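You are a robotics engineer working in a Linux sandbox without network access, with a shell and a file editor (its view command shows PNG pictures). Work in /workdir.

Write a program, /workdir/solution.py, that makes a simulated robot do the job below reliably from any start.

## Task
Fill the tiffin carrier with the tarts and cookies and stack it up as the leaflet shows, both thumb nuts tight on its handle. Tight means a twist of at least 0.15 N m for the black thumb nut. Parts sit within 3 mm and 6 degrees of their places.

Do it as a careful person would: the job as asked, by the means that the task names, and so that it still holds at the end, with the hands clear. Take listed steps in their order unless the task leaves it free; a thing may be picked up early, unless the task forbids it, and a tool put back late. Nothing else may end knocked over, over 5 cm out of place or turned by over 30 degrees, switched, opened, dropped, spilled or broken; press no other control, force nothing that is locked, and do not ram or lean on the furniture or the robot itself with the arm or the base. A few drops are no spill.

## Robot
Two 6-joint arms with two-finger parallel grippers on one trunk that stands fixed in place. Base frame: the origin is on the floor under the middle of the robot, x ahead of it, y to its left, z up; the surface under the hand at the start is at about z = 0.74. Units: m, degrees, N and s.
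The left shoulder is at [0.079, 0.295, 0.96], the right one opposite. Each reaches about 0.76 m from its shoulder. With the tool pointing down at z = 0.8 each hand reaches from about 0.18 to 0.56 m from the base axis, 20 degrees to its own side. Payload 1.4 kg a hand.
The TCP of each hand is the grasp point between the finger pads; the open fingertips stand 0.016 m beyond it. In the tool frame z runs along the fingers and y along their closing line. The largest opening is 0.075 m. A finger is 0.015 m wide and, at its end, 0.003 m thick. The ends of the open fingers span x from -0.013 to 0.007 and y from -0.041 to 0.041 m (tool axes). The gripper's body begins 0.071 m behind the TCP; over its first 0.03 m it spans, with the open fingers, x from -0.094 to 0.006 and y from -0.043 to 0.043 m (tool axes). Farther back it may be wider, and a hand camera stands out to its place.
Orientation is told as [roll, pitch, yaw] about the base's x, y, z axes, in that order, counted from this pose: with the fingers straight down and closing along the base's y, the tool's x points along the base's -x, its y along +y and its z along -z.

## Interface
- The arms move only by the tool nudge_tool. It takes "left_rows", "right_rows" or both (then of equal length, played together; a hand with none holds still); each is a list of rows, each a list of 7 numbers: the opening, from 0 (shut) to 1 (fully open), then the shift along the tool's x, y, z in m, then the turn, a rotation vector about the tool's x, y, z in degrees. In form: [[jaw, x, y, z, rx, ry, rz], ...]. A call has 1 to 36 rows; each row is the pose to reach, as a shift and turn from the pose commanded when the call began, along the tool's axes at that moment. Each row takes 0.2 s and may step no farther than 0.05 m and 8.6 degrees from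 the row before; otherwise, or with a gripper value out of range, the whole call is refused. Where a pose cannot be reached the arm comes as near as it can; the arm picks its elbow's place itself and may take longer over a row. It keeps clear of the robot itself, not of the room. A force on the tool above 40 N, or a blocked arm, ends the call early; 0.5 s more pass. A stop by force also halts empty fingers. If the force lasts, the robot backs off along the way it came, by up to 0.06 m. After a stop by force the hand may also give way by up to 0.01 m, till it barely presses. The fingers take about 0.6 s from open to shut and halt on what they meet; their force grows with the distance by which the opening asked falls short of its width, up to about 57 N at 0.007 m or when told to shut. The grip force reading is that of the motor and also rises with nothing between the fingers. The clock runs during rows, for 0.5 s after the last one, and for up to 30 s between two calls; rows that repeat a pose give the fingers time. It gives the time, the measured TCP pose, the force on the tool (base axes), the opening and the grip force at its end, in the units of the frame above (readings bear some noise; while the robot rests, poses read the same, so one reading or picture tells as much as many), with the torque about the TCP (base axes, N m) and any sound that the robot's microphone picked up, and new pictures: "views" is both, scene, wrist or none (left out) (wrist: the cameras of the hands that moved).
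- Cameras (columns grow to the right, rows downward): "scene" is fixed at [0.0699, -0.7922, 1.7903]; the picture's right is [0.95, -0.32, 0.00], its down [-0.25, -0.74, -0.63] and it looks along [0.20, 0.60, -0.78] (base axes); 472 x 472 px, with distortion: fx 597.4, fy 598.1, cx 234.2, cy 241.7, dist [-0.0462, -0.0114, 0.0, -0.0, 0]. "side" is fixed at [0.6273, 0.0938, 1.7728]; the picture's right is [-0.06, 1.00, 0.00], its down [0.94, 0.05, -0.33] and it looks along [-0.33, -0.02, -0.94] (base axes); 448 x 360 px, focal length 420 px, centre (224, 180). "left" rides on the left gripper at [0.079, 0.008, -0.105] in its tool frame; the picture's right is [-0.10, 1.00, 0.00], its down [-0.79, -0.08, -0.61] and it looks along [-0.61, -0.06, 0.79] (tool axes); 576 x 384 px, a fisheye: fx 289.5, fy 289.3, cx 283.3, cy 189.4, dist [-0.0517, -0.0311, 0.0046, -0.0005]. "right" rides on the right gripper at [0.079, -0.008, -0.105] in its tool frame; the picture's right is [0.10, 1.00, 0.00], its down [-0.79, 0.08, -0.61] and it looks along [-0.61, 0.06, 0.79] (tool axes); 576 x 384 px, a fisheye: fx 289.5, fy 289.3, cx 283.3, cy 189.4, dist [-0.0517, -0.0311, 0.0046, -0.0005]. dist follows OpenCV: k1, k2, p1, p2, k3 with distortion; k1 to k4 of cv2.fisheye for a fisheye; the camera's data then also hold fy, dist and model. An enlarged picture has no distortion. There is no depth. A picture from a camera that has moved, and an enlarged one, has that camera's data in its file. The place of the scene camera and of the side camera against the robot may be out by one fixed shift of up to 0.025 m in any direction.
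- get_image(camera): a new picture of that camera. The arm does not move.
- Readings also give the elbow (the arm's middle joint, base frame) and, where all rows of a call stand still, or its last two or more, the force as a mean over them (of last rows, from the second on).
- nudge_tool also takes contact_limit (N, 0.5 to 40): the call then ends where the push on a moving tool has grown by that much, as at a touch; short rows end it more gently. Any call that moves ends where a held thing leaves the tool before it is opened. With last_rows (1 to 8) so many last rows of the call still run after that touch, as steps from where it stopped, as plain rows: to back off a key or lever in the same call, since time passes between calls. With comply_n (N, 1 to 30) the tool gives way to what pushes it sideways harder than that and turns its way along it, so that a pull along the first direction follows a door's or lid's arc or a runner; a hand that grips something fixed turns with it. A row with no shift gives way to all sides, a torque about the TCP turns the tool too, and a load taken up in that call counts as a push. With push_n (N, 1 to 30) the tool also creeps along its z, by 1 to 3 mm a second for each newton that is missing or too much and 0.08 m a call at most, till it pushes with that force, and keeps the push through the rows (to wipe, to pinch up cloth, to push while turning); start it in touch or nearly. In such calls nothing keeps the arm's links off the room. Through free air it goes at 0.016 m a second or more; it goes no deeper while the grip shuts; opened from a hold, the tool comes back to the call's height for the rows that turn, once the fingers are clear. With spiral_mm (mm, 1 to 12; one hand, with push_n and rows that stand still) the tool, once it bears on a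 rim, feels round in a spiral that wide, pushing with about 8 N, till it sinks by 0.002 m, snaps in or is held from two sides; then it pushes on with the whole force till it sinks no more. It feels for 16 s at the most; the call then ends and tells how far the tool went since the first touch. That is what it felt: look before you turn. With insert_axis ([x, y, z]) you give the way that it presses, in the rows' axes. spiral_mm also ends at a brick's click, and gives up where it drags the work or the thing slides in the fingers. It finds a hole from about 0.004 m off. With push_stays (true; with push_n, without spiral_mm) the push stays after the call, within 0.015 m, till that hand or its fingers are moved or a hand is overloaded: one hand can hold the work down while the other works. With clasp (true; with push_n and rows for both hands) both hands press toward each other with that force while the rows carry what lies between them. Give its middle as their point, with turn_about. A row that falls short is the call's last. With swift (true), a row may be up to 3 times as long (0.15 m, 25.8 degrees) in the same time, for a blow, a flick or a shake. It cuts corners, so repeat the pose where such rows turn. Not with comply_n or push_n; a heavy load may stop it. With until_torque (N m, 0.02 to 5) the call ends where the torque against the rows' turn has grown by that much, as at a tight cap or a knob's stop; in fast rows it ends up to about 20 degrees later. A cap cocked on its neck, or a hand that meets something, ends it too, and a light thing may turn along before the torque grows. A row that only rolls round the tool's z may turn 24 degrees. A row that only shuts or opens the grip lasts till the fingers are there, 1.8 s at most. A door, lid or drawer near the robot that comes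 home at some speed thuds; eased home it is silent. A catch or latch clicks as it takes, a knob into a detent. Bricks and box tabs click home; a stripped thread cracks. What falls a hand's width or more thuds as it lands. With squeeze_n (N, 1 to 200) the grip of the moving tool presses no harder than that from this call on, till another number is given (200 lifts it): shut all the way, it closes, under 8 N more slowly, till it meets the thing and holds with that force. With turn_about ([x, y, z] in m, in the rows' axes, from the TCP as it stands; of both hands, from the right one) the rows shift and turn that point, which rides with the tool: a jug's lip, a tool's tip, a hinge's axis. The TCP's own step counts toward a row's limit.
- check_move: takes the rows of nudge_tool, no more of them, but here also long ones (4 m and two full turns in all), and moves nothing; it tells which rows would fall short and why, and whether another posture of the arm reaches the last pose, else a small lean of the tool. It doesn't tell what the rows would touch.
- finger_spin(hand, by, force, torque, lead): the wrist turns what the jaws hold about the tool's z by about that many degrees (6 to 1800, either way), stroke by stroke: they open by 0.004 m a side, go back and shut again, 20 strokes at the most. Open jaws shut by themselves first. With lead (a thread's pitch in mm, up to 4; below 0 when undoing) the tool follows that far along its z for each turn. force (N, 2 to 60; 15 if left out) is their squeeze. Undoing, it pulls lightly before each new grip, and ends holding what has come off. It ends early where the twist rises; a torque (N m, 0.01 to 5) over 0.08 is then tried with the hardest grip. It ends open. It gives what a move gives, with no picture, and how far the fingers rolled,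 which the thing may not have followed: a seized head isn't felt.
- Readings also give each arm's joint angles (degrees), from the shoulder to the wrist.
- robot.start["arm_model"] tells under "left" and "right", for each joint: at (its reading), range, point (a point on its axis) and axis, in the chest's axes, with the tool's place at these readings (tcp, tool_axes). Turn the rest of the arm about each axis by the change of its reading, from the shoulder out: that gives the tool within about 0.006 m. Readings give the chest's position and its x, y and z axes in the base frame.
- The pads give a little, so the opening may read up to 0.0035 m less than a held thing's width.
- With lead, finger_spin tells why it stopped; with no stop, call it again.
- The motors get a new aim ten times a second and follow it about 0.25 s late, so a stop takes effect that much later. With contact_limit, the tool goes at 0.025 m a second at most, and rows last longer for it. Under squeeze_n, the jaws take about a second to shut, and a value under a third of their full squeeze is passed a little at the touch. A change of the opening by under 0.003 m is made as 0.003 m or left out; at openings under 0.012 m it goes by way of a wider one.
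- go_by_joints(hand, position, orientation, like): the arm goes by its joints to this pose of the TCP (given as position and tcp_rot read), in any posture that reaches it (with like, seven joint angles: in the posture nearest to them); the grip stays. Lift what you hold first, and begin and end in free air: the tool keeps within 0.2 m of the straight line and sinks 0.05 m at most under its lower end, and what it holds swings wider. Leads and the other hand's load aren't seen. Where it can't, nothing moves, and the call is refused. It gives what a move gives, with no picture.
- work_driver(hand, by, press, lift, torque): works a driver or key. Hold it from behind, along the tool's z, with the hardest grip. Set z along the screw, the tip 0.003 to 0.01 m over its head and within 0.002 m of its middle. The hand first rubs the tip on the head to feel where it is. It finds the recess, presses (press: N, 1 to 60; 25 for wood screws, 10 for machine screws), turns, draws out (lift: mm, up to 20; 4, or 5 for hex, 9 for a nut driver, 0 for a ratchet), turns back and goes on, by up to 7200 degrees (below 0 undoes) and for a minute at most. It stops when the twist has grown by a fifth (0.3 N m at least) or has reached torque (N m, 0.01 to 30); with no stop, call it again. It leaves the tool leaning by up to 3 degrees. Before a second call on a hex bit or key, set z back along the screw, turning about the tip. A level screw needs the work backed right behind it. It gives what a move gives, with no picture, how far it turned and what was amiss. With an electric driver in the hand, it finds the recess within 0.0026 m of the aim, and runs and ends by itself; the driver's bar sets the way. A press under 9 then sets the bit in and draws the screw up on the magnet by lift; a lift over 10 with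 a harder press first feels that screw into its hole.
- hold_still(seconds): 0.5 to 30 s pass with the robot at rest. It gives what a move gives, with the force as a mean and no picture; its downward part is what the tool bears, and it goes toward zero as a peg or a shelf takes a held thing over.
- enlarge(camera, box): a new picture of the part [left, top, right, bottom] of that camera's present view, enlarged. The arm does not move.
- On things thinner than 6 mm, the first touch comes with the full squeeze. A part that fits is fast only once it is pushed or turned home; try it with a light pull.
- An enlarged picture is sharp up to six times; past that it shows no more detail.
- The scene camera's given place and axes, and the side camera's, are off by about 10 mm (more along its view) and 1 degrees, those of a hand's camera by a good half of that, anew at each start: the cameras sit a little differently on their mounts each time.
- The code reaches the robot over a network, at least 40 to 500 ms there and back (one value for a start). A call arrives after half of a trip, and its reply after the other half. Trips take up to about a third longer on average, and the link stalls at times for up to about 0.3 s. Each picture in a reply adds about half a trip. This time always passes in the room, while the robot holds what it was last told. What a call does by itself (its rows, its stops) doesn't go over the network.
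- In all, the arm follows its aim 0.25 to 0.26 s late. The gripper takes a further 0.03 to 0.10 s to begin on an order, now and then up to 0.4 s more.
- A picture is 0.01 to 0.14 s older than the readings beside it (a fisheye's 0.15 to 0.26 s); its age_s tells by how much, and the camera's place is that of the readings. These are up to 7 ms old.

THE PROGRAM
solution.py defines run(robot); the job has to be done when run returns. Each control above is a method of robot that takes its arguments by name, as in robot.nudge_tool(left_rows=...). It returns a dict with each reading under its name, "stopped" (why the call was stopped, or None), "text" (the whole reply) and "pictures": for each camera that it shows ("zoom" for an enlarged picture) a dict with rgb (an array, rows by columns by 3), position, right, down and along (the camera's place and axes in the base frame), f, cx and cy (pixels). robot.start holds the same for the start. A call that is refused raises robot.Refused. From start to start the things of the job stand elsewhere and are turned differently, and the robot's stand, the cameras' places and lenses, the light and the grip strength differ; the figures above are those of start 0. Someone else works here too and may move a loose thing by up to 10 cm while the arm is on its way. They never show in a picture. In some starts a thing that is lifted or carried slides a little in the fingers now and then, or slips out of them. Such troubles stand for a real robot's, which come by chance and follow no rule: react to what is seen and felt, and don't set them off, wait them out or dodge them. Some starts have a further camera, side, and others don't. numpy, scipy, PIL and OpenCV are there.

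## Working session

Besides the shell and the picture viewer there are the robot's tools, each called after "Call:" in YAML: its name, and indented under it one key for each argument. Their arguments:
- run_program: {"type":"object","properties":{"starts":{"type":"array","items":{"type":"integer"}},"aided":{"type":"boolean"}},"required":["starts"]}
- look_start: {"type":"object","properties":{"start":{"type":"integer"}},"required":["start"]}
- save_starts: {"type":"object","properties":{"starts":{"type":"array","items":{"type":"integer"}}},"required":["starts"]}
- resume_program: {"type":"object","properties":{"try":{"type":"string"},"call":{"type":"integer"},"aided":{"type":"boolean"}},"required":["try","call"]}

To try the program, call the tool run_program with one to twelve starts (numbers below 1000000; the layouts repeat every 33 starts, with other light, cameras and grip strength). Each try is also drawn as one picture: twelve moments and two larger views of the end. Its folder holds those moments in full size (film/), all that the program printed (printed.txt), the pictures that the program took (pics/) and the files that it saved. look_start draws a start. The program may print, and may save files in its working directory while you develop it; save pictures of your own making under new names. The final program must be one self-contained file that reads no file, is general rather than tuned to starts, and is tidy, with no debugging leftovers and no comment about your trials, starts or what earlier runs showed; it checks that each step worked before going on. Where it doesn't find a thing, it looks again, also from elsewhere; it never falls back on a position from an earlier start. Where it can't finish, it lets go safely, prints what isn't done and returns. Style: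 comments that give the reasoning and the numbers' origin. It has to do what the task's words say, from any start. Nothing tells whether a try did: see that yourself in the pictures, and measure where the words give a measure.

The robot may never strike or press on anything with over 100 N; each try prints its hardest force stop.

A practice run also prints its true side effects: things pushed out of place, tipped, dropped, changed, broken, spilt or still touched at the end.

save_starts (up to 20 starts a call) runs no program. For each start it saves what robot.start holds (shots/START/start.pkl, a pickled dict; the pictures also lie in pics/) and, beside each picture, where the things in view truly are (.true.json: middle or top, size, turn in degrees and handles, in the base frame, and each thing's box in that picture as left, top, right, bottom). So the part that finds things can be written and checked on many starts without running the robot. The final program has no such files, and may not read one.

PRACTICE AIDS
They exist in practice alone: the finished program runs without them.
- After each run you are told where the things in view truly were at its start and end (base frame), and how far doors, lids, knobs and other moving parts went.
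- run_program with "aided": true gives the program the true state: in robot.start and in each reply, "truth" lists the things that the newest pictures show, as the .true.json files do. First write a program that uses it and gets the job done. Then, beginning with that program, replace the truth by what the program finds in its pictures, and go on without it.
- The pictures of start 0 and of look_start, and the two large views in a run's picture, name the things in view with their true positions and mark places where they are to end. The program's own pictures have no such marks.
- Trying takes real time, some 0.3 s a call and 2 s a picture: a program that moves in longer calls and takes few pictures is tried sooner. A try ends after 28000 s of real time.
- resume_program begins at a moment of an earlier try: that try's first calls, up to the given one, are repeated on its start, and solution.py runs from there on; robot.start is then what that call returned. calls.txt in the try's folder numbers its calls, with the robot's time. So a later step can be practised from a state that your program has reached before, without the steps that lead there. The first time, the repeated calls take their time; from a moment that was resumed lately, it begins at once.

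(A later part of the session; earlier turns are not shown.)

```bash
cd /workdir && cat src/c_view.py src/d_arm.py
```

```text
# ---------------------------------------------------------------------------------------------
# Pictures, and fitting shapes to their edges.
# ---------------------------------------------------------------------------------------------
def reported_camera(picture):
    T = shift(*picture["position"])
    axes = np.array([picture["right"], picture["down"], picture["along"]], float).T
    T[:3, :3] = Rotation.from_matrix(axes).as_matrix()
    return T


class View:
    """A picture of a hand's camera (plain fisheye or enlarged) with the camera's pose T."""

    def __init__(self, picture, T):
        self.rgb, self.T = np.asarray(picture["rgb"]), T
        self.f = np.array([picture["f"], picture.get("fy", picture["f"])])
        self.centre = np.array([picture["cx"], picture["cy"]]) - 0.5  # pixel middles at whole numbers
        self.dist = picture["dist"] if picture.get("model") == "fisheye" else None
        self.size = np.array(self.rgb.shape[1::-1])
        # On a log scale an edge is as strong in shade as in light.
        self.log = np.log(self.rgb.astype(np.float32) + 14)
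        self.blocked = np.zeros(self.rgb.shape[:2], np.uint8)
        self.edge_maps = {}

    @property
    def eye(self):
        return self.T[:3, 3]

    def bend(self, angle):
        t, k = np.minimum(angle, 1.35) ** 2, self.dist
        return 1 + t * (k[0] + t * (k[1] + t * (k[2] + t * k[3])))

    def project(self, points):
        v = (np.asarray(points) - self.eye) @ self.T[:3, :3]
        if self.dist is None:
            return v[..., :2] / np.maximum(v[..., 2:], 1e-4) * self.f + self.centre
        out = np.hypot(v[..., :1], v[..., 1:2]) + 1e-12
        angle = np.arctan2(out, v[..., 2:])
        return v[..., :2] / out * angle * self.bend(angle) * self.f + self.centre

    def rays(self, pixels):
        x = (np.asarray(pixels, float) - self.centre) / self.f
        if self.dist is None:
            v = unit(np.concatenate([x, np.ones_like(x[..., :1])], -1))
        else:
            angle = out = norm(x)[..., None] + 1e-12
            for _ in range(15):
                angle = out / self.bend(angle)
            v = np.concatenate([x / out * np.sin(angle), np.cos(angle)], -1)
        return v @ self.T[:3, :3].T

    def on_level(self, pixels, z):
        way = self.rays(pixels)
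        return self.eye + way * (z - self.eye[2]) / np.minimum(way[..., 2:], -1e-3)

    def shows(self, points, margin=3):
        """Which points are inside the picture and not behind the hand or the robot's beam."""
        u, way = self.project(points), self.eye - points
        ok = ((u > margin) & (u < self.size - 1 - margin)).all(-1)
        ok &= way @ self.T[:3, 2] < -0.5 * norm(way)  # the lens's rim is smeared
        for z in BEAM_LEVELS:
            ok &= (self.eye[2] < z) | (points[..., 2] > z) | (way[..., 0] * (z - points[..., 2]) > way[..., 2] * (BEAM_FACE - points[..., 0]))
        u = np.where(ok[..., None], u, 0).astype(int)
        return ok & (self.blocked[u[..., 1], u[..., 0]] == 0)

    def block(self, corners, grow=2):
        """Mark a convex thing as hiding what is behind it."""
        t = np.linspace(0, 0.5, 3)[:, None, None, None]
        P = (corners[:, None] * t + corners[None] * (1 - t)).reshape(-1, 3)
        outline = cv2.convexHull(np.clip(self.project(P), -4000, 4000).astype(np.int32))
        cv2.fillConvexPoly(self.blocked, outline, 1)
        cv2.polylines(self.blocked, [outline], True, 1, 2 * grow + 1)

    def sample(self, image, pixels):
        u = np.asarray(pixels, np.float32).reshape(len(pixels), -1, 2)
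        out = cv2.remap(image, u[..., 0], u[..., 1], cv2.INTER_LINEAR, borderMode=cv2.BORDER_REPLICATE)
        return out.reshape(pixels.shape[:-1] + image.shape[2:])

    def pixel_motion(self, points):
        """How each point's pixel moves per metre along x, y and z: N x 2 x 3."""
        u = self.project(points)
        return np.stack([(self.project(points + d) - u) / 1e-5 for d in np.eye(3) * 1e-5], -1)

    def edge_map(self, blur):
        """For 8 directions across an edge, how clearly (0 to 255) each pixel lies on such an edge."""
        blur = round(max(1.0, blur) * 2) / 2
        if blur not in self.edge_maps:
            smooth = cv2.GaussianBlur(self.log, (0, 0), blur)
            gx, gy = (cv2.Sobel(smooth, -1, *d) * (blur * 2.5 / 8) for d in ((1, 0), (0, 1)))
            xx, xy, yy = (gx * gx).sum(2), (gx * gy).sum(2), (gy * gy).sum(2)
            maps = []
            for a in np.arange(8) * np.pi / 8:
                c, s = math.cos(a), math.sin(a)
                across = np.maximum(xx * c * c + 2 * xy * c * s + yy * s * s, 0)
                along = np.maximum(xx + yy - across, 0)
                step = np.maximum(np.sqrt(across) - np.sqrt(along), 0)
                maps.append((255 * step / (step + 0.12) + 0.5).astype(np.uint8))
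            self.edge_maps[blur] = np.array(maps)
        return self.edge_maps[blur]

    def find_edges(self, pixels, normals, reach):
        """From each pixel, the distance along its normal to the likeliest edge, and how clear that is."""
        step = np.maximum(reach / 10, 0.5)[:, None]
        k = np.arange(-12, 13)
        tangents = normals[:, ::-1] * [1, -1]
        line_ = pixels[:, None] + (k * step)[..., None] * normals[:, None]
        profile = np.mean([self.sample(self.log, line_ + o * tangents[:, None]) for o in (-2, -1, 0, 1, 2)], 0)
        rise = norm(profile[:, 2:] - profile[:, :-2])
        inner = rise[:, 1:-1]
        clear = inner / (inner + 0.08) * ((inner > rise[:, :-2]) & (inner >= rise[:, 2:]))
        best = (clear * np.exp(-2 * (k[2:-2] * step / reach[:, None]) ** 2)).argmax(1)
        rows = np.arange(len(pixels))
        a, b, c = rise[rows, best], rise[rows, best + 1], rise[rows, best + 2]
        between = np.clip(0.5 * (a - c) / np.minimum(a - 2 * b + c, -1e-6), -0.5, 0.5)
        return (k[2:-2][best] + between) * step[:, 0], np.clip(clear[rows, best] * 1.5 - 0.3, 0, 1)


class Thing:
    def __init__(self, name, kind, T, shape=None):
        self.name, self.kind, self.T = name, kind, T
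        self.shape = shape or SHAPES[kind]
        self.doubt = 0.0  # how unlike its name it looked from afar
        self.small = kind in ("pastry", "nut")
        self.examined = not self.small  # whether its name and its way up are known

    def at(self, T):
        return Thing(self.name, self.kind, T, self.shape)

    @property
    def middle(self):
        return apply(self.T, self.shape.middle)

    def balls(self):
        return moved_balls(self.T, self.shape.balls)

    def corners(self, grow=0.0):
        return apply(self.T, grid(*zip(self.shape.low - grow, self.shape.high + grow)))

    def outline(self, view, others=(), spacing=3.0):
        """The edge points that the view shows, with their directions, in the thing's own frame."""
        eye = apply(inv(self.T), view.eye)
        X, along = self.shape.edges(eye)
        world = apply(self.T, X)
        keep = np.flatnonzero(view.shows(world))
        if len(keep):
            walked = np.cumsum(np.r_[0, np.minimum(norm(np.diff(view.project(world[keep]), axis=0)), spacing)])
            keep = keep[np.unique(walked // (spacing * 0.999), return_index=True)[1]]
            keep = keep[~self.shape.hides(X[keep], eye)]
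        for other in others:
            keep = keep[~other.shape.hides(apply(inv(other.T), world[keep]), apply(inv(other.T), view.eye))]
        return X[keep], along[keep]

    def outlines(self, views, others=()):
        found = [(view, self.outline(view, others)) for view in views]
        return [(view, outline) for view, outline in found if len(outline[0]) >= 4]


def project_outline(view, T, outline, pivot):
    """Pixels, normals, pixels per metre, and the pixels' motion (N x 2 x 6) as the thing moves about pivot."""
    X = apply(T, outline[0])
    motion = view.pixel_motion(X)
    tangents = unit(np.einsum("nij,nj->ni", motion, outline[1] @ T[:3, :3].T))
    normals = tangents[:, ::-1] * [-1, 1]
    turning = np.cross((X - pivot)[:, None], motion) * math.radians(1)
    scale = norm(np.einsum("nij,ni->nj", motion, normals))
    return view.project(X), normals, scale, np.concatenate([motion, turning], -1)


def edge_equations(view, T, outline, pivot, reach):
    """Weighted equations A d = b that pull an outline onto the edges within reach, and each point's support."""
    pixels, normals, scale, motion = project_outline(view, T, outline, pivot)
    reach_px = np.maximum(reach * scale, 1.5)
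    offset, clear = view.find_edges(pixels, normals, reach_px)
    noise = 0.5 + 0.25 * MM * scale  # half a pixel, and a quarter mm for the shapes' sizes
    weight = np.sqrt(clear / (1 + (offset / (0.4 * reach_px)) ** 2)) / noise
    support = clear * np.exp(-0.5 * (offset / noise) ** 2)
    return np.einsum("ni,nij->nj", normals, motion) * weight[:, None], offset * weight, support


def search(T, outlines, pivot, steps, blur, keep=3):
    """Of the candidate moves (rows of six) about pivot, the few that put the outlines best on edges, with their scores."""
    total, count = np.zeros(len(steps), np.float32), 0
    for view, outline in outlines:
        few = slice(None, None, 1 + len(outline[0]) // 260)
        pixels, normals, scale, motion = project_outline(view, T, (outline[0][few], outline[1][few]), pivot)
        maps = view.edge_map(blur * np.median(scale))
        direction = np.round(np.arctan2(normals[:, 1], normals[:, 0]) * 8 / np.pi).astype(int) % 8
        for i in range(0, len(steps), 1000):
            u = (steps[i:i + 1000] @ motion.reshape(-1, 6).T).reshape(-1, len(pixels), 2) + pixels + 0.5
            u = np.clip(u, 0, view.size - 1).astype(np.int32)
            total[i:i + 1000] += maps[direction, u[..., 1], u[..., 0]].sum(1) / 255
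        count += len(pixels)
    best = []
    size = np.r_[1, 1, 1, [math.radians(0.05)] * 3]  # a degree moves a point 50 mm out by 0.9 mm
    while len(best) < keep and total.max() > 0:
        best.append((steps[total.argmax()], total.max() / count))
        total[norm((steps - best[-1][0]) * size) < 4 * blur] = 0
    return best


def moved(T, pivot, d):
    """T after the move d about the point pivot."""
    return shift(*(pivot + d[:3])) @ turn(*d[3:]) @ shift(*-pivot) @ T


def refine(T, outlines, prior, spread, middle, reaches):
    """Pull a pose onto the edges; prior and spread say where it is expected and how surely."""
    support = np.zeros(1)
    for reach in reaches:
        pivot = apply(T, middle)
        parts = [edge_equations(view, T, outline, pivot, reach * MM) for view, outline in outlines]
        A, b, support = (np.concatenate(p) for p in zip(*parts))
        back = gap(T @ shift(*middle), prior @ shift(*middle))
        # Neighbouring points err alike, so four of them count as one.
        d = np.linalg.solve(A.T @ A / 4 + np.diag(1 / spread ** 2), A.T @ b / 4 + back / spread ** 2)
        T = moved(T, pivot, d)
    return T, float(support.mean())


def fit(thing, views, spread, others=(), steps=None, blur=0.7 * MM):
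    """The thing's pose in these views and the share (0 to 1) of its outline that edges bear out.

    spread holds the expected errors of thing.T (three shifts, three turns); steps are the moves to try first.
    """
    spread, middle = np.array(spread, float), thing.shape.middle
    seen = thing.outlines(views, others)
    if sum(len(o[0]) for _, o in seen) < 16:
        return thing.T, 0.0
    starts = [np.zeros(6)] + ([] if steps is None else [d for d, _ in search(thing.T, seen, thing.middle, steps, blur)])
    tries = [refine(moved(thing.T, thing.middle, d), seen, thing.T, spread, middle, (2, 1.4, 1)) for d in starts]
    T = max(tries, key=lambda t: t[1])[0]
    seen = thing.at(T).outlines(views, others)
    if not seen:
        return thing.T, 0.0
    return refine(T, seen, thing.T, spread, middle, (1.4, 1, 0.7, 0.7))


def steps_around(view, point, across, deep, step, yaw=0.0, yaw_step=1.5):
    """Candidate moves: fine across the line of sight, coarse along it, and turns about the vertical."""
    sight = unit(point - view.eye)
    right = unit(np.cross(sight, view.T[:3, 1]))
    g = grid(span(across, step), span(across, step), span(deep, 3 * step), span(yaw, yaw_step))
    return np.c_[g[:, :3] @ np.array([right, np.cross(sight, right), sight]), np.zeros((len(g), 2)), g[:, 3]]


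# ---------------------------------------------------------------------------------------------
# The arms.
# ---------------------------------------------------------------------------------------------
JOINTS = [0, 1, 3, 4, 5, 6]  # the third of the seven readings is no joint on this arm
BENT_ELBOW = 20.0  # the elbow reads 14 degrees when straight; near that it is slow to answer
FRICTION = np.array([0.2, 0.3, 0.22, 0.22, 0.22, 0.22])  # degrees that each joint trails its aim by, as read
# A sway of the aims that dies away leaves each joint in the middle of that band; with these signs the
# joints' sways mostly cancel at the fingers.
SHAKE = np.outer([0.5, -0.5, 0.4, -0.35, 0.3, -0.25, 0.2, -0.1, 0], [1, 1, -1, 1, 1, 1])


class Kinematics:
    """A waist, three parallel pitch joints, a wrist swing and a roll; the last two axes meet."""

    def __init__(self, model, chest):
        self.at = np.array(model["at"], float)[JOINTS]
        self.limits = np.array(model["range"], float)[JOINTS]
        self.limits[2, 0] = BENT_ELBOW
        self.points = points = np.array(model["point"], float)[JOINTS] + chest
        self.axes = unit(np.array(model["axis"], float)[JOINTS])
        self.home = shift(*(np.array(model["tcp"]) + chest))
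        self.home[:3, :3] = Rotation.from_matrix(np.array(model["tool_axes"]).T).as_matrix()
        self.waist = points[0]
        wrist = points[5] + self.axes[5] * ((points[4] - points[5]) @ self.axes[5])
        self.wrist = apply(inv(self.home), wrist)
        out = np.cross(self.axes[1], UP)
        shoulder, elbow, bend, end = (complex((p - self.waist) @ out, p[2]) for p in (*points[1:4], wrist))
        self.shoulder, self.links = shoulder, (abs(elbow - shoulder), abs(bend - elbow), abs(end - bend))
        self.signs = np.sign([self.axes[0, 2], -1, 1, 1, self.axes[4] @ out, -self.axes[5, 2]])
        self.zero = np.zeros(6)
        self.zero = self.solve(self.home) - self.at

    def forward(self, angles):
        T = np.eye(4)
        for point, axis, angle in zip(self.points, self.axes, angles - self.at):
            joint = turn(*axis * angle)
            joint[:3, 3] = point - joint[:3, :3] @ point
            T = T @ joint
        return T @ self.home

    def solve(self, T):
        """The joint angles, elbow up, for one tool pose or many; out of reach the arm is straight."""
        x, y, fingers = T[..., :3, 0], T[..., :3, 1], T[..., :3, 2]
        wrist = T[..., :3, :3] @ self.wrist + T[..., :3, 3]
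        level = (wrist - self.waist) * [1, 1, 0]
        out = unit(level)
        left = np.cross(UP, out)
        swing_axis = unit(np.cross(fingers, left))
        pitch = np.arctan2(fingers[..., 2], dot(fingers, out))  # the last link points the way the fingers do
        upper, fore, last = self.links
        reach = norm(level) + 1j * wrist[..., 2] - last * np.exp(1j * pitch) - self.shoulder
        elbow = np.arccos(np.clip((abs(reach) ** 2 - upper ** 2 - fore ** 2) / (2 * upper * fore), -1, 1))
        rise = np.angle(reach) + np.arctan2(fore * np.sin(elbow), upper + fore * np.cos(elbow))
        angles = [np.arctan2(out[..., 1], out[..., 0]), rise, elbow, rise - elbow - pitch,
                  np.arcsin(dot(fingers, left)), np.arctan2(dot(y, swing_axis), -dot(x, swing_axis))]
        return np.degrees(np.stack(angles, -1)) * self.signs - self.zero


class Arm:
    """One arm with its gripper and its camera. Its poses are true ones, as far as it is calibrated."""

    def __init__(self, robot, side):
        self.robot, self.side = robot, side
        self.kin = Kinematics(robot.start["arm_model"][side], np.array(robot.start["chest position"]))
        self.load = self.held = self.grasp = None  # the part in the hand, its pose in the tool frame, and how it was taken
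        self.take(robot.start)
        self.opening = OPEN
        self.lead = np.zeros(6)  # how far each joint's aim is ahead of the joint
        self.lens = View(robot.start["pictures"][side], np.eye(4))
        self.mount = self.told_mount = inv(self.read) @ reported_camera(robot.start["pictures"][side])
        self.set_errors(np.zeros(9))

    def set_errors(self, errors):
        """Six errors of the joints' readings, and the error of the tool's place in the start posture."""
        self.errors = errors
        self.offset = shift(*(errors[6:] + pos(self.kin.home) - pos(self.kin.forward(self.kin.at + errors[:6]))))

    def find_mount(self, pictures):
        """The camera sits up to a centimetre off its told place; the fingers' outline in its pictures tells how."""
        sides = [FINGER_CORNERS * [1, s, 1] + [0, s * self.width / 2, 0] for s in SIDES]
        lines = [line(corners[a], corners[b]) for corners in sides for a, b in FINGER_EDGES]
        outline = tuple(np.concatenate(part) for part in zip(*lines))
        seen = [(View(picture, self.told_mount), outline) for picture in pictures]
        eye, still = pos(self.told_mount), np.eye(4)
        steps = steps_around(seen[0][0], TIP, 15 * MM, 15 * MM, MM)
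        spread = np.array([5 * MM] * 3 + [0.35] * 3)
        tries = [refine(shift(*d[:3]), seen, still, spread, eye, (2, 2, 1.4, 1, 1, 0.7, 0.7))
                 for d, _ in search(still, seen, eye, steps, 0.7 * MM)]
        self.mount = inv(max(tries, key=lambda t: t[1])[0]) @ self.told_mount

    def take(self, reply):
        self.read = shift(*reply[self.side + "_position"]) @ TOOL_DOWN
        self.read[:3, :3] = Rotation.from_euler("xyz", reply[self.side + "_tcp_rot"], degrees=True).as_matrix() @ self.read[:3, :3]
        self.angles = self.kin.solve(self.read)
        self.width = reply[self.side + "_grip_width"]
        self.reply = reply
        if self.load:
            self.load.T = self.T @ self.held

    def pose_at(self, angles):
        return self.offset @ self.kin.forward(angles + self.errors[:6])

    def angles_for(self, T):
        return self.kin.solve(inv(self.offset) @ T) - self.errors[:6]

    @property
    def T(self):
        return self.pose_at(self.angles)

    def margin(self, T):
        """Degrees that the joints have to spare at T (one pose or many); those of a nearly straight elbow count for less."""
        angles = self.angles_for(T)
        return np.minimum((angles - self.kin.limits[:, 0]) * [1, 1, 0.6, 1, 1, 1], self.kin.limits[:, 1] - angles).min(-1)

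    def within_reach(self, T):
        """T, moved toward or away from the waist just as far as the arm needs."""
        out = unit((pos(T) - self.kin.waist) * [1, 1, 0])
        poses = np.array([shift(*out * d) @ T for d in sorted(span(0.15, 0.005), key=abs)])
        return poses[np.minimum(self.margin(poses), 3).argmax()]

    def call(self, name, **arguments):
        reply = getattr(self.robot, name)(**arguments)
        self.take(reply)
        return reply

    def play(self, steps, **options):
        """Play rows, given as poses relative to the tool; tells whether they ran to their end."""
        rows = [[self.opening / OPEN, *pos(S), *Rotation.from_matrix(S[:3, :3]).as_rotvec(degrees=True)] for S in steps]
        reply = self.call("nudge_tool", **{self.side + "_rows": np.round(rows, 6).tolist()}, **options)
        if self.load and "left the tool" in (reply["stopped"] or ""):
            raise Lost("the %s slipped in the fingers" % self.load.name)
        return not reply["stopped"]

    def follow(self, path, pace=0.03, rest=1, shake=False, **options):
        """Go through the poses at up to pace (m) a row, setting out and arriving gently.

        Rows are reckoned from the measured pose, so whatever the soft joints fell short by is made up.
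        """
        path = [self.T, *path]
        gaps = [gap(a, b) for a, b in zip(path, path[1:])]
        rows = np.cumsum([0] + [max(norm(d[:3]) / pace, norm(d[3:]) / 7, 1e-6) for d in gaps])
        count = math.ceil(rows[-1] + min(2.4, 2 * rows[-1]))
        strides = [min(1, 0.3 * (k + 1), 0.3 * (count - k)) for k in range(count)]
        angles = self.angles
        push = np.clip(abs(self.angles_for(path[-1]) - angles) / FRICTION - 1, 0, 1)  # small moves would overshoot
        aims = [self.kin.forward(angles + self.lead)]
        for at in np.cumsum(strides) / sum(strides) * rows[-1]:
            i = min(np.searchsorted(rows, at) - 1, len(gaps) - 1)
            before, angles = angles, self.angles_for(nudged(path[i], gaps[i] * (at - rows[i]) / (rows[i + 1] - rows[i])))
            # A joint that turns back stays put until its aim has crossed the band of its friction.
            self.lead = np.clip(self.lead + push * (angles - before), -FRICTION, FRICTION)
            aims.append(self.kin.forward(angles + self.lead))
        if shake:
            aims += [self.kin.forward(angles + sway) for sway in SHAKE]
        aims += aims[-1:] * rest
        done = all(self.play([inv(aims[i]) @ T for T in aims[i + 1:i + 37]], **options) for i in range(0, len(aims) - 1, 36))
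        self.lead = np.zeros(6) if shake else np.clip(self.lead + angles - self.angles, -FRICTION, FRICTION)
        return done

    def settle(self, T, within=0.5 * MM, tries=4):
        """Close the last millimetres to T, which friction and sag leave."""
        for _ in range(tries):
            d = gap(self.T @ shift(*TIP), T @ shift(*TIP))
            if norm(d[:3]) < within and norm(d[3:]) < 0.5:
                break
            self.follow([T], rest=0, shake=True)

    def play_poses(self, start, poses, **options):
        """Move the aim as from start through the poses; unlike follow, this keeps up any push that is on."""
        aims = [self.kin.forward(angles) for angles in self.angles_for(np.array([start, *poses]))]
        return self.play([inv(aims[0]) @ T for T in aims[1:]], **options)

    def grip(self, opening, rows=3, **options):
        self.opening = opening
        self.play([np.eye(4)] * rows, **options)

    def picture(self):
        return self.robot.get_image(camera=self.side)["pictures"][self.side]

    def look(self, around=None):
        """A view from this hand's camera; enlarged to the points around, if given."""
        if around is None:
            return self.view_of(self.picture(), self.width)
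        self.lens.T = self.T @ self.mount
        u = np.clip(self.lens.project(around), 0, self.lens.size - 1)
        middle, half = (u.min(0) + u.max(0)) / 2, max(np.ptp(u, axis=0).max() / 2, 40)
        box = np.r_[np.maximum(middle - half, 0), np.minimum(middle + half, self.lens.size)]
        return self.view_of(self.robot.enlarge(camera=self.side, box=box.astype(int).tolist())["pictures"]["zoom"], self.width)

    def view_of(self, picture, opening):
        angles = self.kin.solve(reported_camera(picture) @ inv(self.told_mount))
        T = self.pose_at(angles)
        view = View(picture, T @ self.mount)
        view.arm, view.angles = self, angles
        for piece in Gripper.at(opening).seen:
            view.block(apply(T, piece))
        return view
```

```bash
cd /workdir && cat src/e_grasp.py src/g_room.py src/h_plan.py
```

```text
# ---------------------------------------------------------------------------------------------
# Grasps, and how well an arm can make them.
# ---------------------------------------------------------------------------------------------
class Grasp:
    """The tool's pose in a part's frame, with the pads' point depth (mm) behind the tips at point (mm)."""

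    def __init__(self, point, yaw, tilt, depth, width, spare, roll=0.0, cost=0.0):
        self.T = tool(np.array(point) * MM, yaw, tilt, roll) @ shift(z=depth * MM - TIP[2])
        self.width, self.opening = width * MM, min(OPEN, (width + spare) * MM)
        self.parting = (width + spare / 2) * MM  # enough to let go
        self.cost = cost


def righting(z, width):
    """Grasps from every side, for a small part that lies on its side or on its head."""
    return [Grasp((0, 0, z), 0, tilt, depth, width, 12, cost=cost)
            for tilt in range(-180, 180, 5) if abs(tilt - 15) > 35 for depth, cost in ((5.5, 1), (3.5, 2.5))]


def stretching(z, width):
    """Shallow grasps with the flattest hand whose camera stays off the table, for a small part at the end of the reach."""
    return [Grasp(turn(z=yaw)[:3, :3] @ [-short, 0, z + higher], yaw, tilt, depth, width, 12, cost=cost) for yaw in (-5, 0, 5)
            for tilt, depth, higher, short, cost in ((50, 4, 0, 0, 6), (53, 3, 1, 0, 12), (55, 2, 3, 0, 18), (55, 1, 3, 2.5, 26))]


TILTS = (0, 10, 20, 30, 40, 47)  # at 55 degrees the camera is down on the table
BACK_TILTS = (-30, -20, -10)  # the other way, the fingers' roots are down on it at 37
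GRASPS = {
    # The bare base is light enough to be carried by the top of a rod.
    "base": [Grasp((ROD_X / MM, 0, 105), yaw, tilt, 5, 6, 22, cost=abs(abs(yaw) - 90) / 45)
             for yaw in (-135, -110, -90, -70, 70, 90, 110, 135, 180) for tilt in TILTS],
    # A tier is pinched by a divider, clear of the crossing one, with the tips' lower corner 1 mm over the floor.
    "tier": [Grasp(turn(z=yaw)[:3, :3] @ [along, 0, 5 + 5.5 * math.sin(math.radians(tilt))], yaw, tilt, 0, 3, 16)
             for yaw in (0, 90) for tilt in TILTS for along in (-15, 19) if along < 0 or tilt >= 20]
            # Its wall gives a worse hold, but one that can be had farther off.
            + [Grasp(turn(z=yaw)[:3, :3] @ [0, 54.5 * side, 24], yaw, tilt, 4, 3, 16, cost=tilt / 6)
               for yaw in range(-60, 61, 15) for side in SIDES for tilt in (40, 47, 52, 57)],
    "lid": [Grasp((0, 0, 19.5), yaw, tilt, 7, 19.6, 16) for yaw in range(0, 180, 15) for tilt in TILTS],
    "handle": [Grasp((0, 0, 47), 90, tilt, 10, 57.6, 16) for tilt in TILTS]
              + [Grasp((0, 0, 49.5), 0, tilt, 8, 18, 16, cost=0.5) for tilt in TILTS],
    "nut": [Grasp((0, 0, 12), 0, tilt, 6, 23.7, 14) for tilt in BACK_TILTS + TILTS] + stretching(12.5, 23.7) + righting(11.5, 23.7),
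    # A pastry is held by the rim of its cup. The cup's wall leans by 8 degrees, so the hand may, too.
    "pastry": [Grasp((0, 0, 13.4), 0, tilt, 5.5, 29.4, 12, roll, cost=abs(roll) / 20 + 2 * (tilt < -20))
               for tilt in BACK_TILTS + TILTS for roll in (-8, 0, 8)] + stretching(13.4, 29.4) + righting(12, 29.4),
}
# A pastry keeps a dent from about 7 N on, and a set squeeze overshoots at the touch. But the pastry gives
# a millimetre for each newton, so the fingers are sent to an opening 3 mm short of its width.
PASTRY_GRIP = 26.4 * MM
SQUEEZE = {"nut": 30}  # any other part gets 200 N, which lifts the limit
ROUND = np.array([turn(z=yaw) for yaw in range(0, 360, 15)])
SYMMETRIES = {kind: ROUND if kind in ("nut", "pastry") else ROUND[::12] for kind in SHAPES}
SLIMMEST = tool([0, 0, 0], 0, 20)[2, :3]  # the tool's direction along which the fingers taper evenly


def near_balls(balls, point, reach=0.27):
    return balls[(norm(balls[:, :3] - point) < reach) & (balls[:, 2] + balls[:, 3] > point[2] - 0.03)]


def in_sight(eye, point, balls):
    """Whether nothing taller than a tier stands between the eye and a small part at point."""
    balls = balls[balls[:, 2] > point[2] + 0.025]
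    way = point - eye
    along = np.clip((balls[:, :3] - eye) @ way / (way @ way), 0, 1)
    return (norm(balls[:, :3] - eye - along[:, None] * way) > balls[:, 3] + along * 0.012).all()


def best_pose(arm, poses, opening, balls, lift, extra=0.0, watched=None):
    """The cost and the index of the cheapest of these tool poses; the cost grows as room and reach run out."""
    hand = Gripper.at(opening)
    above = hand.lowest(poses) > TABLE
    if not above.any():
        return np.inf, None
    angles, margin = arm.angles_for(poses), np.minimum(arm.margin(poses), arm.margin(lifted(poses, lift)))
    costs = extra + (np.maximum(16 - margin, 0) / 12) ** 2 + ((angles[:, 4] - 90) / 45) ** 2 + (angles[:, 5] / 130) ** 2
    costs += 2 * (1 - poses[:, 2, :3] @ SLIMMEST) + 0.4 * np.minimum(abs(angles - arm.angles).max(1) / 40, 1)
    costs[(margin < 0) | ~above] = np.inf
    best = np.inf, None
    for i in np.argsort(costs):
        if costs[i] >= best[0]:
            break
        room = hand.clearance(poses[i], balls)
        cost = costs[i] + (max(7 * MM - room, 0) / (2.5 * MM)) ** 2
        if watched is not None and cost < best[0]:
            cost += 6 * sum(not in_sight(pos(lifted(poses[i], h) @ arm.mount), watched, balls) for h in (lift, lift / 3))
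        if room > -MM and cost < best[0]:
            best = cost, i
    return best


# ---------------------------------------------------------------------------------------------
# What stands where, and the ways through it.
# ---------------------------------------------------------------------------------------------
# The robot's own body with the margin that check_move keeps: the beam, and a column under each shoulder.
BODY = np.concatenate([np.c_[centres, np.full(len(centres), radius)] for centres, radius in (
    (grid([0.155], span(0.55, 0.01), np.linspace(0.807, 0.84, 4)), 0.01),
    (grid(np.arange(0.03, 0.15, 0.02), span(0.56, 0.02), [0.835]), 0.015),
    (grid([0.06], [-0.3, 0.3], np.arange(0.85, 1.06, 0.03)), 0.055))])
# Where the left hand looks from (point, yaw, tilt); the right one mirrors it. Together they show each
# place within reach at least twice, over the height of the finished carrier, from postures of all kinds.
LOOKOUTS = (((0.24, 0.28, 0.96), 0, 0), ((0.25, 0.07, 0.96), -10, 0), ((0.28, 0.2, 0.96), 0, -15), ((0.40, 0.10, 0.96), 30, 5),
            ((0.48, 0.08, 1.0), -40, 25), ((0.40, 0.35, 0.96), -60, 0), ((0.48, 0.28, 1.02), 0, 20), ((0.48, 0.36, 0.96), 55, 15))
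REST = (0.2, 0.47, 0.97), 50, 0
LARGE = (*TIERS, "lid", "handle")
KINDS = {name: "tier" if name in TIERS else name for name in LARGE}
# Where each part's underside comes to lie, above the base's.
LEVELS = {name: z * MM for name, z in zip((*LARGE, "nut"), (8, 38, 68, 97.6, 105.3, 112))}
SURE = 0.2  # a small part's doubt stays under this unless it lies oddly


class Room:
    def __init__(self, robot):
        self.arms = [Arm(robot, side) for side in ("left", "right")]
        self.carrier = None  # the base with all that is stacked on it
        self.stacked = []  # the names of those parts
        self.filling = []  # the poses, in the carrier's frame, of the pastries in the open tier
        self.loose = []
        self.mirages = []  # places where a small part seemed to be, and a close look showed none
        self.clutter, self.board, self.bare = np.zeros((0, 4)), None, None

    def other(self, arm):
        return self.arms[1 - self.arms.index(arm)]

    def things(self, but=None):
        filling = [Thing("filling", "pastry", self.carrier.T @ T) for T in self.filling]
        return [t for t in (self.carrier, *self.loose, *filling) if t and t is not but]

    def balls(self, but=None):
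        return np.concatenate([BODY, self.clutter] + [t.balls() for t in self.things(but)])

    def neighbours(self, thing):
        """The things that may hide a piece of this one."""
        return [t for t in self.things(thing) if norm(t.middle - thing.middle) < t.shape.radius + thing.shape.radius + 0.06]

    def in_carrier(self, thing):
        return thing is not self.carrier and norm((thing.middle - pos(self.carrier.T))[:2]) < 50 * MM

    def floor_under(self, thing):
        if self.in_carrier(thing) and self.stacked and self.stacked[-1] in TIERS:
            return self.carrier.T[2, 3] + LEVELS[self.stacked[-1]] + TIER_FLOOR
        return TABLE + BOARD_HEIGHT * self.board[cell_of(thing.middle)]

    @staticmethod
    def own_pose(arm, point, yaw, tilt):
        side = 1 if arm.side == "left" else -1
        return tool(np.multiply(point, [1, side, 1]), yaw * side, tilt)

    def route(self, arm, goal, opening):
        """Go to goal: straight up, across by the joints at the least height that is clear, and straight down."""
        start, load, balls = arm.T, arm.load, self.balls(arm.load)
        hands = {Gripper.at(arm.width), Gripper.at(arm.width if load else opening)}

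        def clear(T):
            if any(hand.lowest(T) < TABLE + 0.02 or hand.clearance(T, near_balls(balls, pos(T))) < 0.012 for hand in hands):
                return False
            if not load:
                return True
            there = load.at(T @ arm.held)
            under, own = balls[norm(balls[:, :2] - there.middle[:2]) < load.shape.radius + 0.015], there.balls()
            return (under[:, 2] + under[:, 3]).max(initial=TABLE) + 0.012 < (own[:, 2] - own[:, 3]).min()

        for height in np.arange(min(start[2, 3], goal[2, 3]), 1.1, 0.015):
            up, down = ([arm.within_reach(lifted(T, h)) for h in np.arange(0, max(height - T[2, 3], 0) + 0.01, 0.015)]
                        for T in (start, goal))
            a, b = arm.angles_for(up[-1]), arm.angles_for(down[-1])
            across = [arm.pose_at(angles) for angles in np.linspace(a, b, 2 + int(abs(b - a).max() / 2.5))]
            if all(map(clear, across)):
                break
        else:
            raise Failed("there is no clear way for the %s hand" % arm.side)
        up, arrived = up[1:], True
        if up and opening > arm.opening + 0.008:  # spread the fingers only up there
            up, arrived = [], arm.follow(up, rest=0)
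        arm.opening = opening
        if not (arrived and arm.follow(up + across[1:] + down[-2:0:-1] + [goal], rest=0, shake=True)):
            raise Failed("the %s hand was stopped on its way: %s" % (arm.side, arm.reply["stopped"]))

    def go(self, arm, goal, opening=None):
        """Go to goal with the other hand out of the way, and have the fingers at this opening there."""
        self.park(self.other(arm))
        d, opening = gap(arm.T, goal), opening or arm.opening
        if norm(d[:3]) < 0.012 and norm(d[3:]) < 10:
            arm.opening = opening
            arm.follow([goal], rest=0, shake=True)
        else:
            self.route(arm, goal, opening)

    def park(self, arm):
        rest = self.own_pose(arm, *REST)
        if norm(pos(rest) - pos(arm.T)) > 0.03:
            self.route(arm, rest, arm.opening)

    def tour(self, sway):
        """A picture from each lookout; sway shifts them all, for another look."""
        pictures = []
        for arm in self.arms:
            for point, yaw, tilt in LOOKOUTS:
                self.go(arm, arm.within_reach(self.own_pose(arm, np.add(point, [0, 0.04 * sway, 0]), yaw + 20 * sway, tilt)), OPEN)
                pictures.append((arm, arm.picture()))
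        return pictures

    def first_survey(self):
        """Calibrate the cameras and the arms, and find everything."""
        pictures = []
        for sway in (0, 1, -1):
            pictures += self.tour(sway)
            for arm in self.arms:
                arm.find_mount([picture for owner, picture in pictures if owner is arm])
                arm.set_errors(np.zeros(9))
            views = [arm.view_of(picture, OPEN) for arm, picture in pictures]
            align_views(self.arms, views)
            found = find_things(views, ("base", *LARGE))
            if sum(not t.small for t in found) == 6:
                break
        sure = [t for t in found if t.doubt < SURE]
        if not any(t.name == "base" for t in sure):
            raise Failed("the carrier's base is not to be seen")
        adjust(self.arms, views, sure)
        self.carrier = next(t for t in found if t.name == "base")
        self.clutter, self.board, self.bare = find_clutter(views, sure)
        self.take_stock([t for t in found if t is not self.carrier])

    def survey(self, sway):
        """Find again all that stands on the table."""
        views = [arm.view_of(picture, OPEN) for arm, picture in self.tour(sway)]
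        top = LEVELS[(*LARGE, "nut")[min(len(self.stacked), 3)]]
        for carrier in find_again(self.carrier, top, views):
            self.carrier.T = min(carrier.T @ SYMMETRIES["base"], key=lambda T: norm(gap(T, self.carrier.T)[3:]))
        self.take_stock(find_things(views, [name for name in LARGE if name not in self.stacked], [self.carrier]))

    def take_stock(self, found):
        self.loose = found
        for thing in found:
            if thing.small:
                thing.T = flat([*pos(thing.T)[:2], self.floor_under(thing)])
                thing.doubt += any(norm(thing.middle[:2] - xy) < 0.01 for xy in self.mirages)


# ---------------------------------------------------------------------------------------------
# Choosing the arm, the grasp and, where one move will not do, a place on the table in between.
# ---------------------------------------------------------------------------------------------
HOVER, CLOSE = 45 * MM, 14 * MM  # the heights over a grasp from which the part is looked at
MIDDLE = np.array([0.41, 0.0])  # here both hands reach well from many sides
# A small part let go at up to 24 degrees falls upright. One that stood on its head is laid on its side first.
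LEANS = {0: 0, 12: 0.7, 24: 3, 82: 25, 88: 26, 94: 28, 100: 34}
# The places of the pastries: in the middle of each of a tier's four compartments, 31.5 mm from its axis.
COMPARTMENTS = [shift(a * 22.3 * MM, b * 22.3 * MM, TIER_FLOOR) for a in SIDES for b in SIDES]


class Move:
    """An arm takes a part that stands at the pose start and sets it at end."""

    def __init__(self, cost=np.inf, arm=None, grasp=None, start=None, end=None):
        self.cost, self.arm, self.grasp, self.start, self.end = cost, arm, grasp, start, end


class Planner(Room):
    def opening_for(self, thing, grasp):
        return grasp.parting if thing.small and self.in_carrier(thing) else grasp.opening

    def takes(self, thing, T):
        """All the ways to take the thing at pose T, the cheapest first."""
        middle, starts, moves = thing.at(T).middle, T @ SYMMETRIES[thing.kind], []
        balls = self.balls(thing)
        balls = near_balls(balls, pos(T)) if thing.small else balls
        for arm in self.arms:
            for grasp in GRASPS[thing.kind]:
                opening = self.opening_for(thing.at(T), grasp)
                cost, i = best_pose(arm, starts @ grasp.T, opening, balls, HOVER, grasp.cost, middle if thing.small else None)
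                if i is not None:
                    moves.append(Move(cost, arm, grasp, starts[i]))
        return sorted(moves, key=lambda move: move.cost)

    def best_move(self, thing, takes, ends, rise, extra=0.0):
        """The cheapest move to one of the poses ends, to which the thing comes down from rise above."""
        balls, best = near_balls(self.balls(thing), pos(ends[0]), 0.33), Move()
        for take in takes:
            if take.cost >= best.cost:
                break
            cost, i = best_pose(take.arm, ends @ take.grasp.T, take.grasp.parting, balls, rise, extra)
            if take.cost + cost < best.cost:
                best = Move(take.cost + cost, take.arm, take.grasp, take.start, ends[i])
        return best

    def free_places(self, thing, yaws, count):
        """Rows of cost and pose for places on the bare table with room for the thing, the nearest to the middle first."""
        free = self.bare & ~footprint([t for t in self.things(thing) if not self.in_carrier(t)], 0)
        room = cv2.distanceTransform(free.astype(np.uint8), cv2.DIST_L2, 5) * CELL
        spots, rows = GROUND[::4, ::4][room[::4, ::4] > 0.03], []
        for yaw, cost in yaws.items():
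            balls = moved_balls(turn(z=yaw), thing.shape.balls[::3])
            spare = (room[cell_of(spots[:, None] + balls[:, :2])] - balls[:, 3]).min(1)
            costs = cost + (norm(spots - MIDDLE) / 0.08) ** 2 + (np.maximum(0.035 - spare, 0) / 0.015) ** 2
            rows += [(c, flat([*xy, TABLE], yaw)) for c, xy in zip(costs[spare > 0.012], spots[spare > 0.012])]
        chosen = []
        for cost, T in sorted(rows, key=lambda row: row[0]):
            if len(chosen) < count and all(norm(gap(T, other) * [25, 25, 0, 0, 0, 0.04]) > 1 for _, other in chosen):
                chosen.append((cost, T))
        return chosen

    def move_aside(self, thing, takes, ends=None, rise=0.0):
        """The best move to the table, costed with the move from there to one of the poses ends, if these are given."""
        poses, extra, best = SYMMETRIES[thing.kind], 0.0, Move()
        if thing.small:
            leaning = [resting(thing.at(turn(y=s * a) @ shift(*-thing.shape.middle)), 0).T for a in LEANS for s in SIDES]
            poses, extra = np.concatenate([ROUND @ T for T in leaning]), np.repeat(list(LEANS.values()), 2 * len(ROUND))
        yaws = dict.fromkeys([0] if thing.small else range(0, 180, 30), 0.0)
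        for cost, place in self.free_places(thing, yaws, 8):
            move = self.best_move(thing, takes, place @ poses, HOVER, extra)
            if move.cost < best.cost:
                move.cost += 0.1 * cost
                if ends is not None:
                    move.cost += self.best_move(thing, self.takes(thing, place), ends, rise).cost
                best = min(best, move, key=lambda m: m.cost)
        return best

    def viewpoints(self, point):
        """Arms and poses from which to look steeply down on a point: the best, then others from other sides."""
        # The point is to lie midway between the fingertips and the picture's far edge, 18 degrees off the fingers' way.
        sight = turn(y=-18)[:3, 2]
        poses = np.concatenate([shift(*point) @ ROUND @ tool([0, 0, 0], 0, tilt) @ shift(*-(CAMERA + distance * sight))
                                for distance in (0.17, 0.21, 0.25) for tilt in (-10, *TILTS)])
        balls, eyes = near_balls(self.balls(), point, 0.4), poses[:, :3, :3] @ CAMERA + poses[:, :3, 3] - point
        extra = 8 * (1 - unit(eyes)[:, 2]) + 10 * norm(eyes)
        while True:
            (_, i), arm = min(((best_pose(arm, poses, OPEN, balls, 0.0, extra, point), arm) for arm in self.arms), key=lambda o: o[0][0])
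            if i is None:
                return
            yield arm, poses[i]
            extra[poses[:, :3, 1] @ poses[i, :3, 1] > 0.7] = np.inf
```

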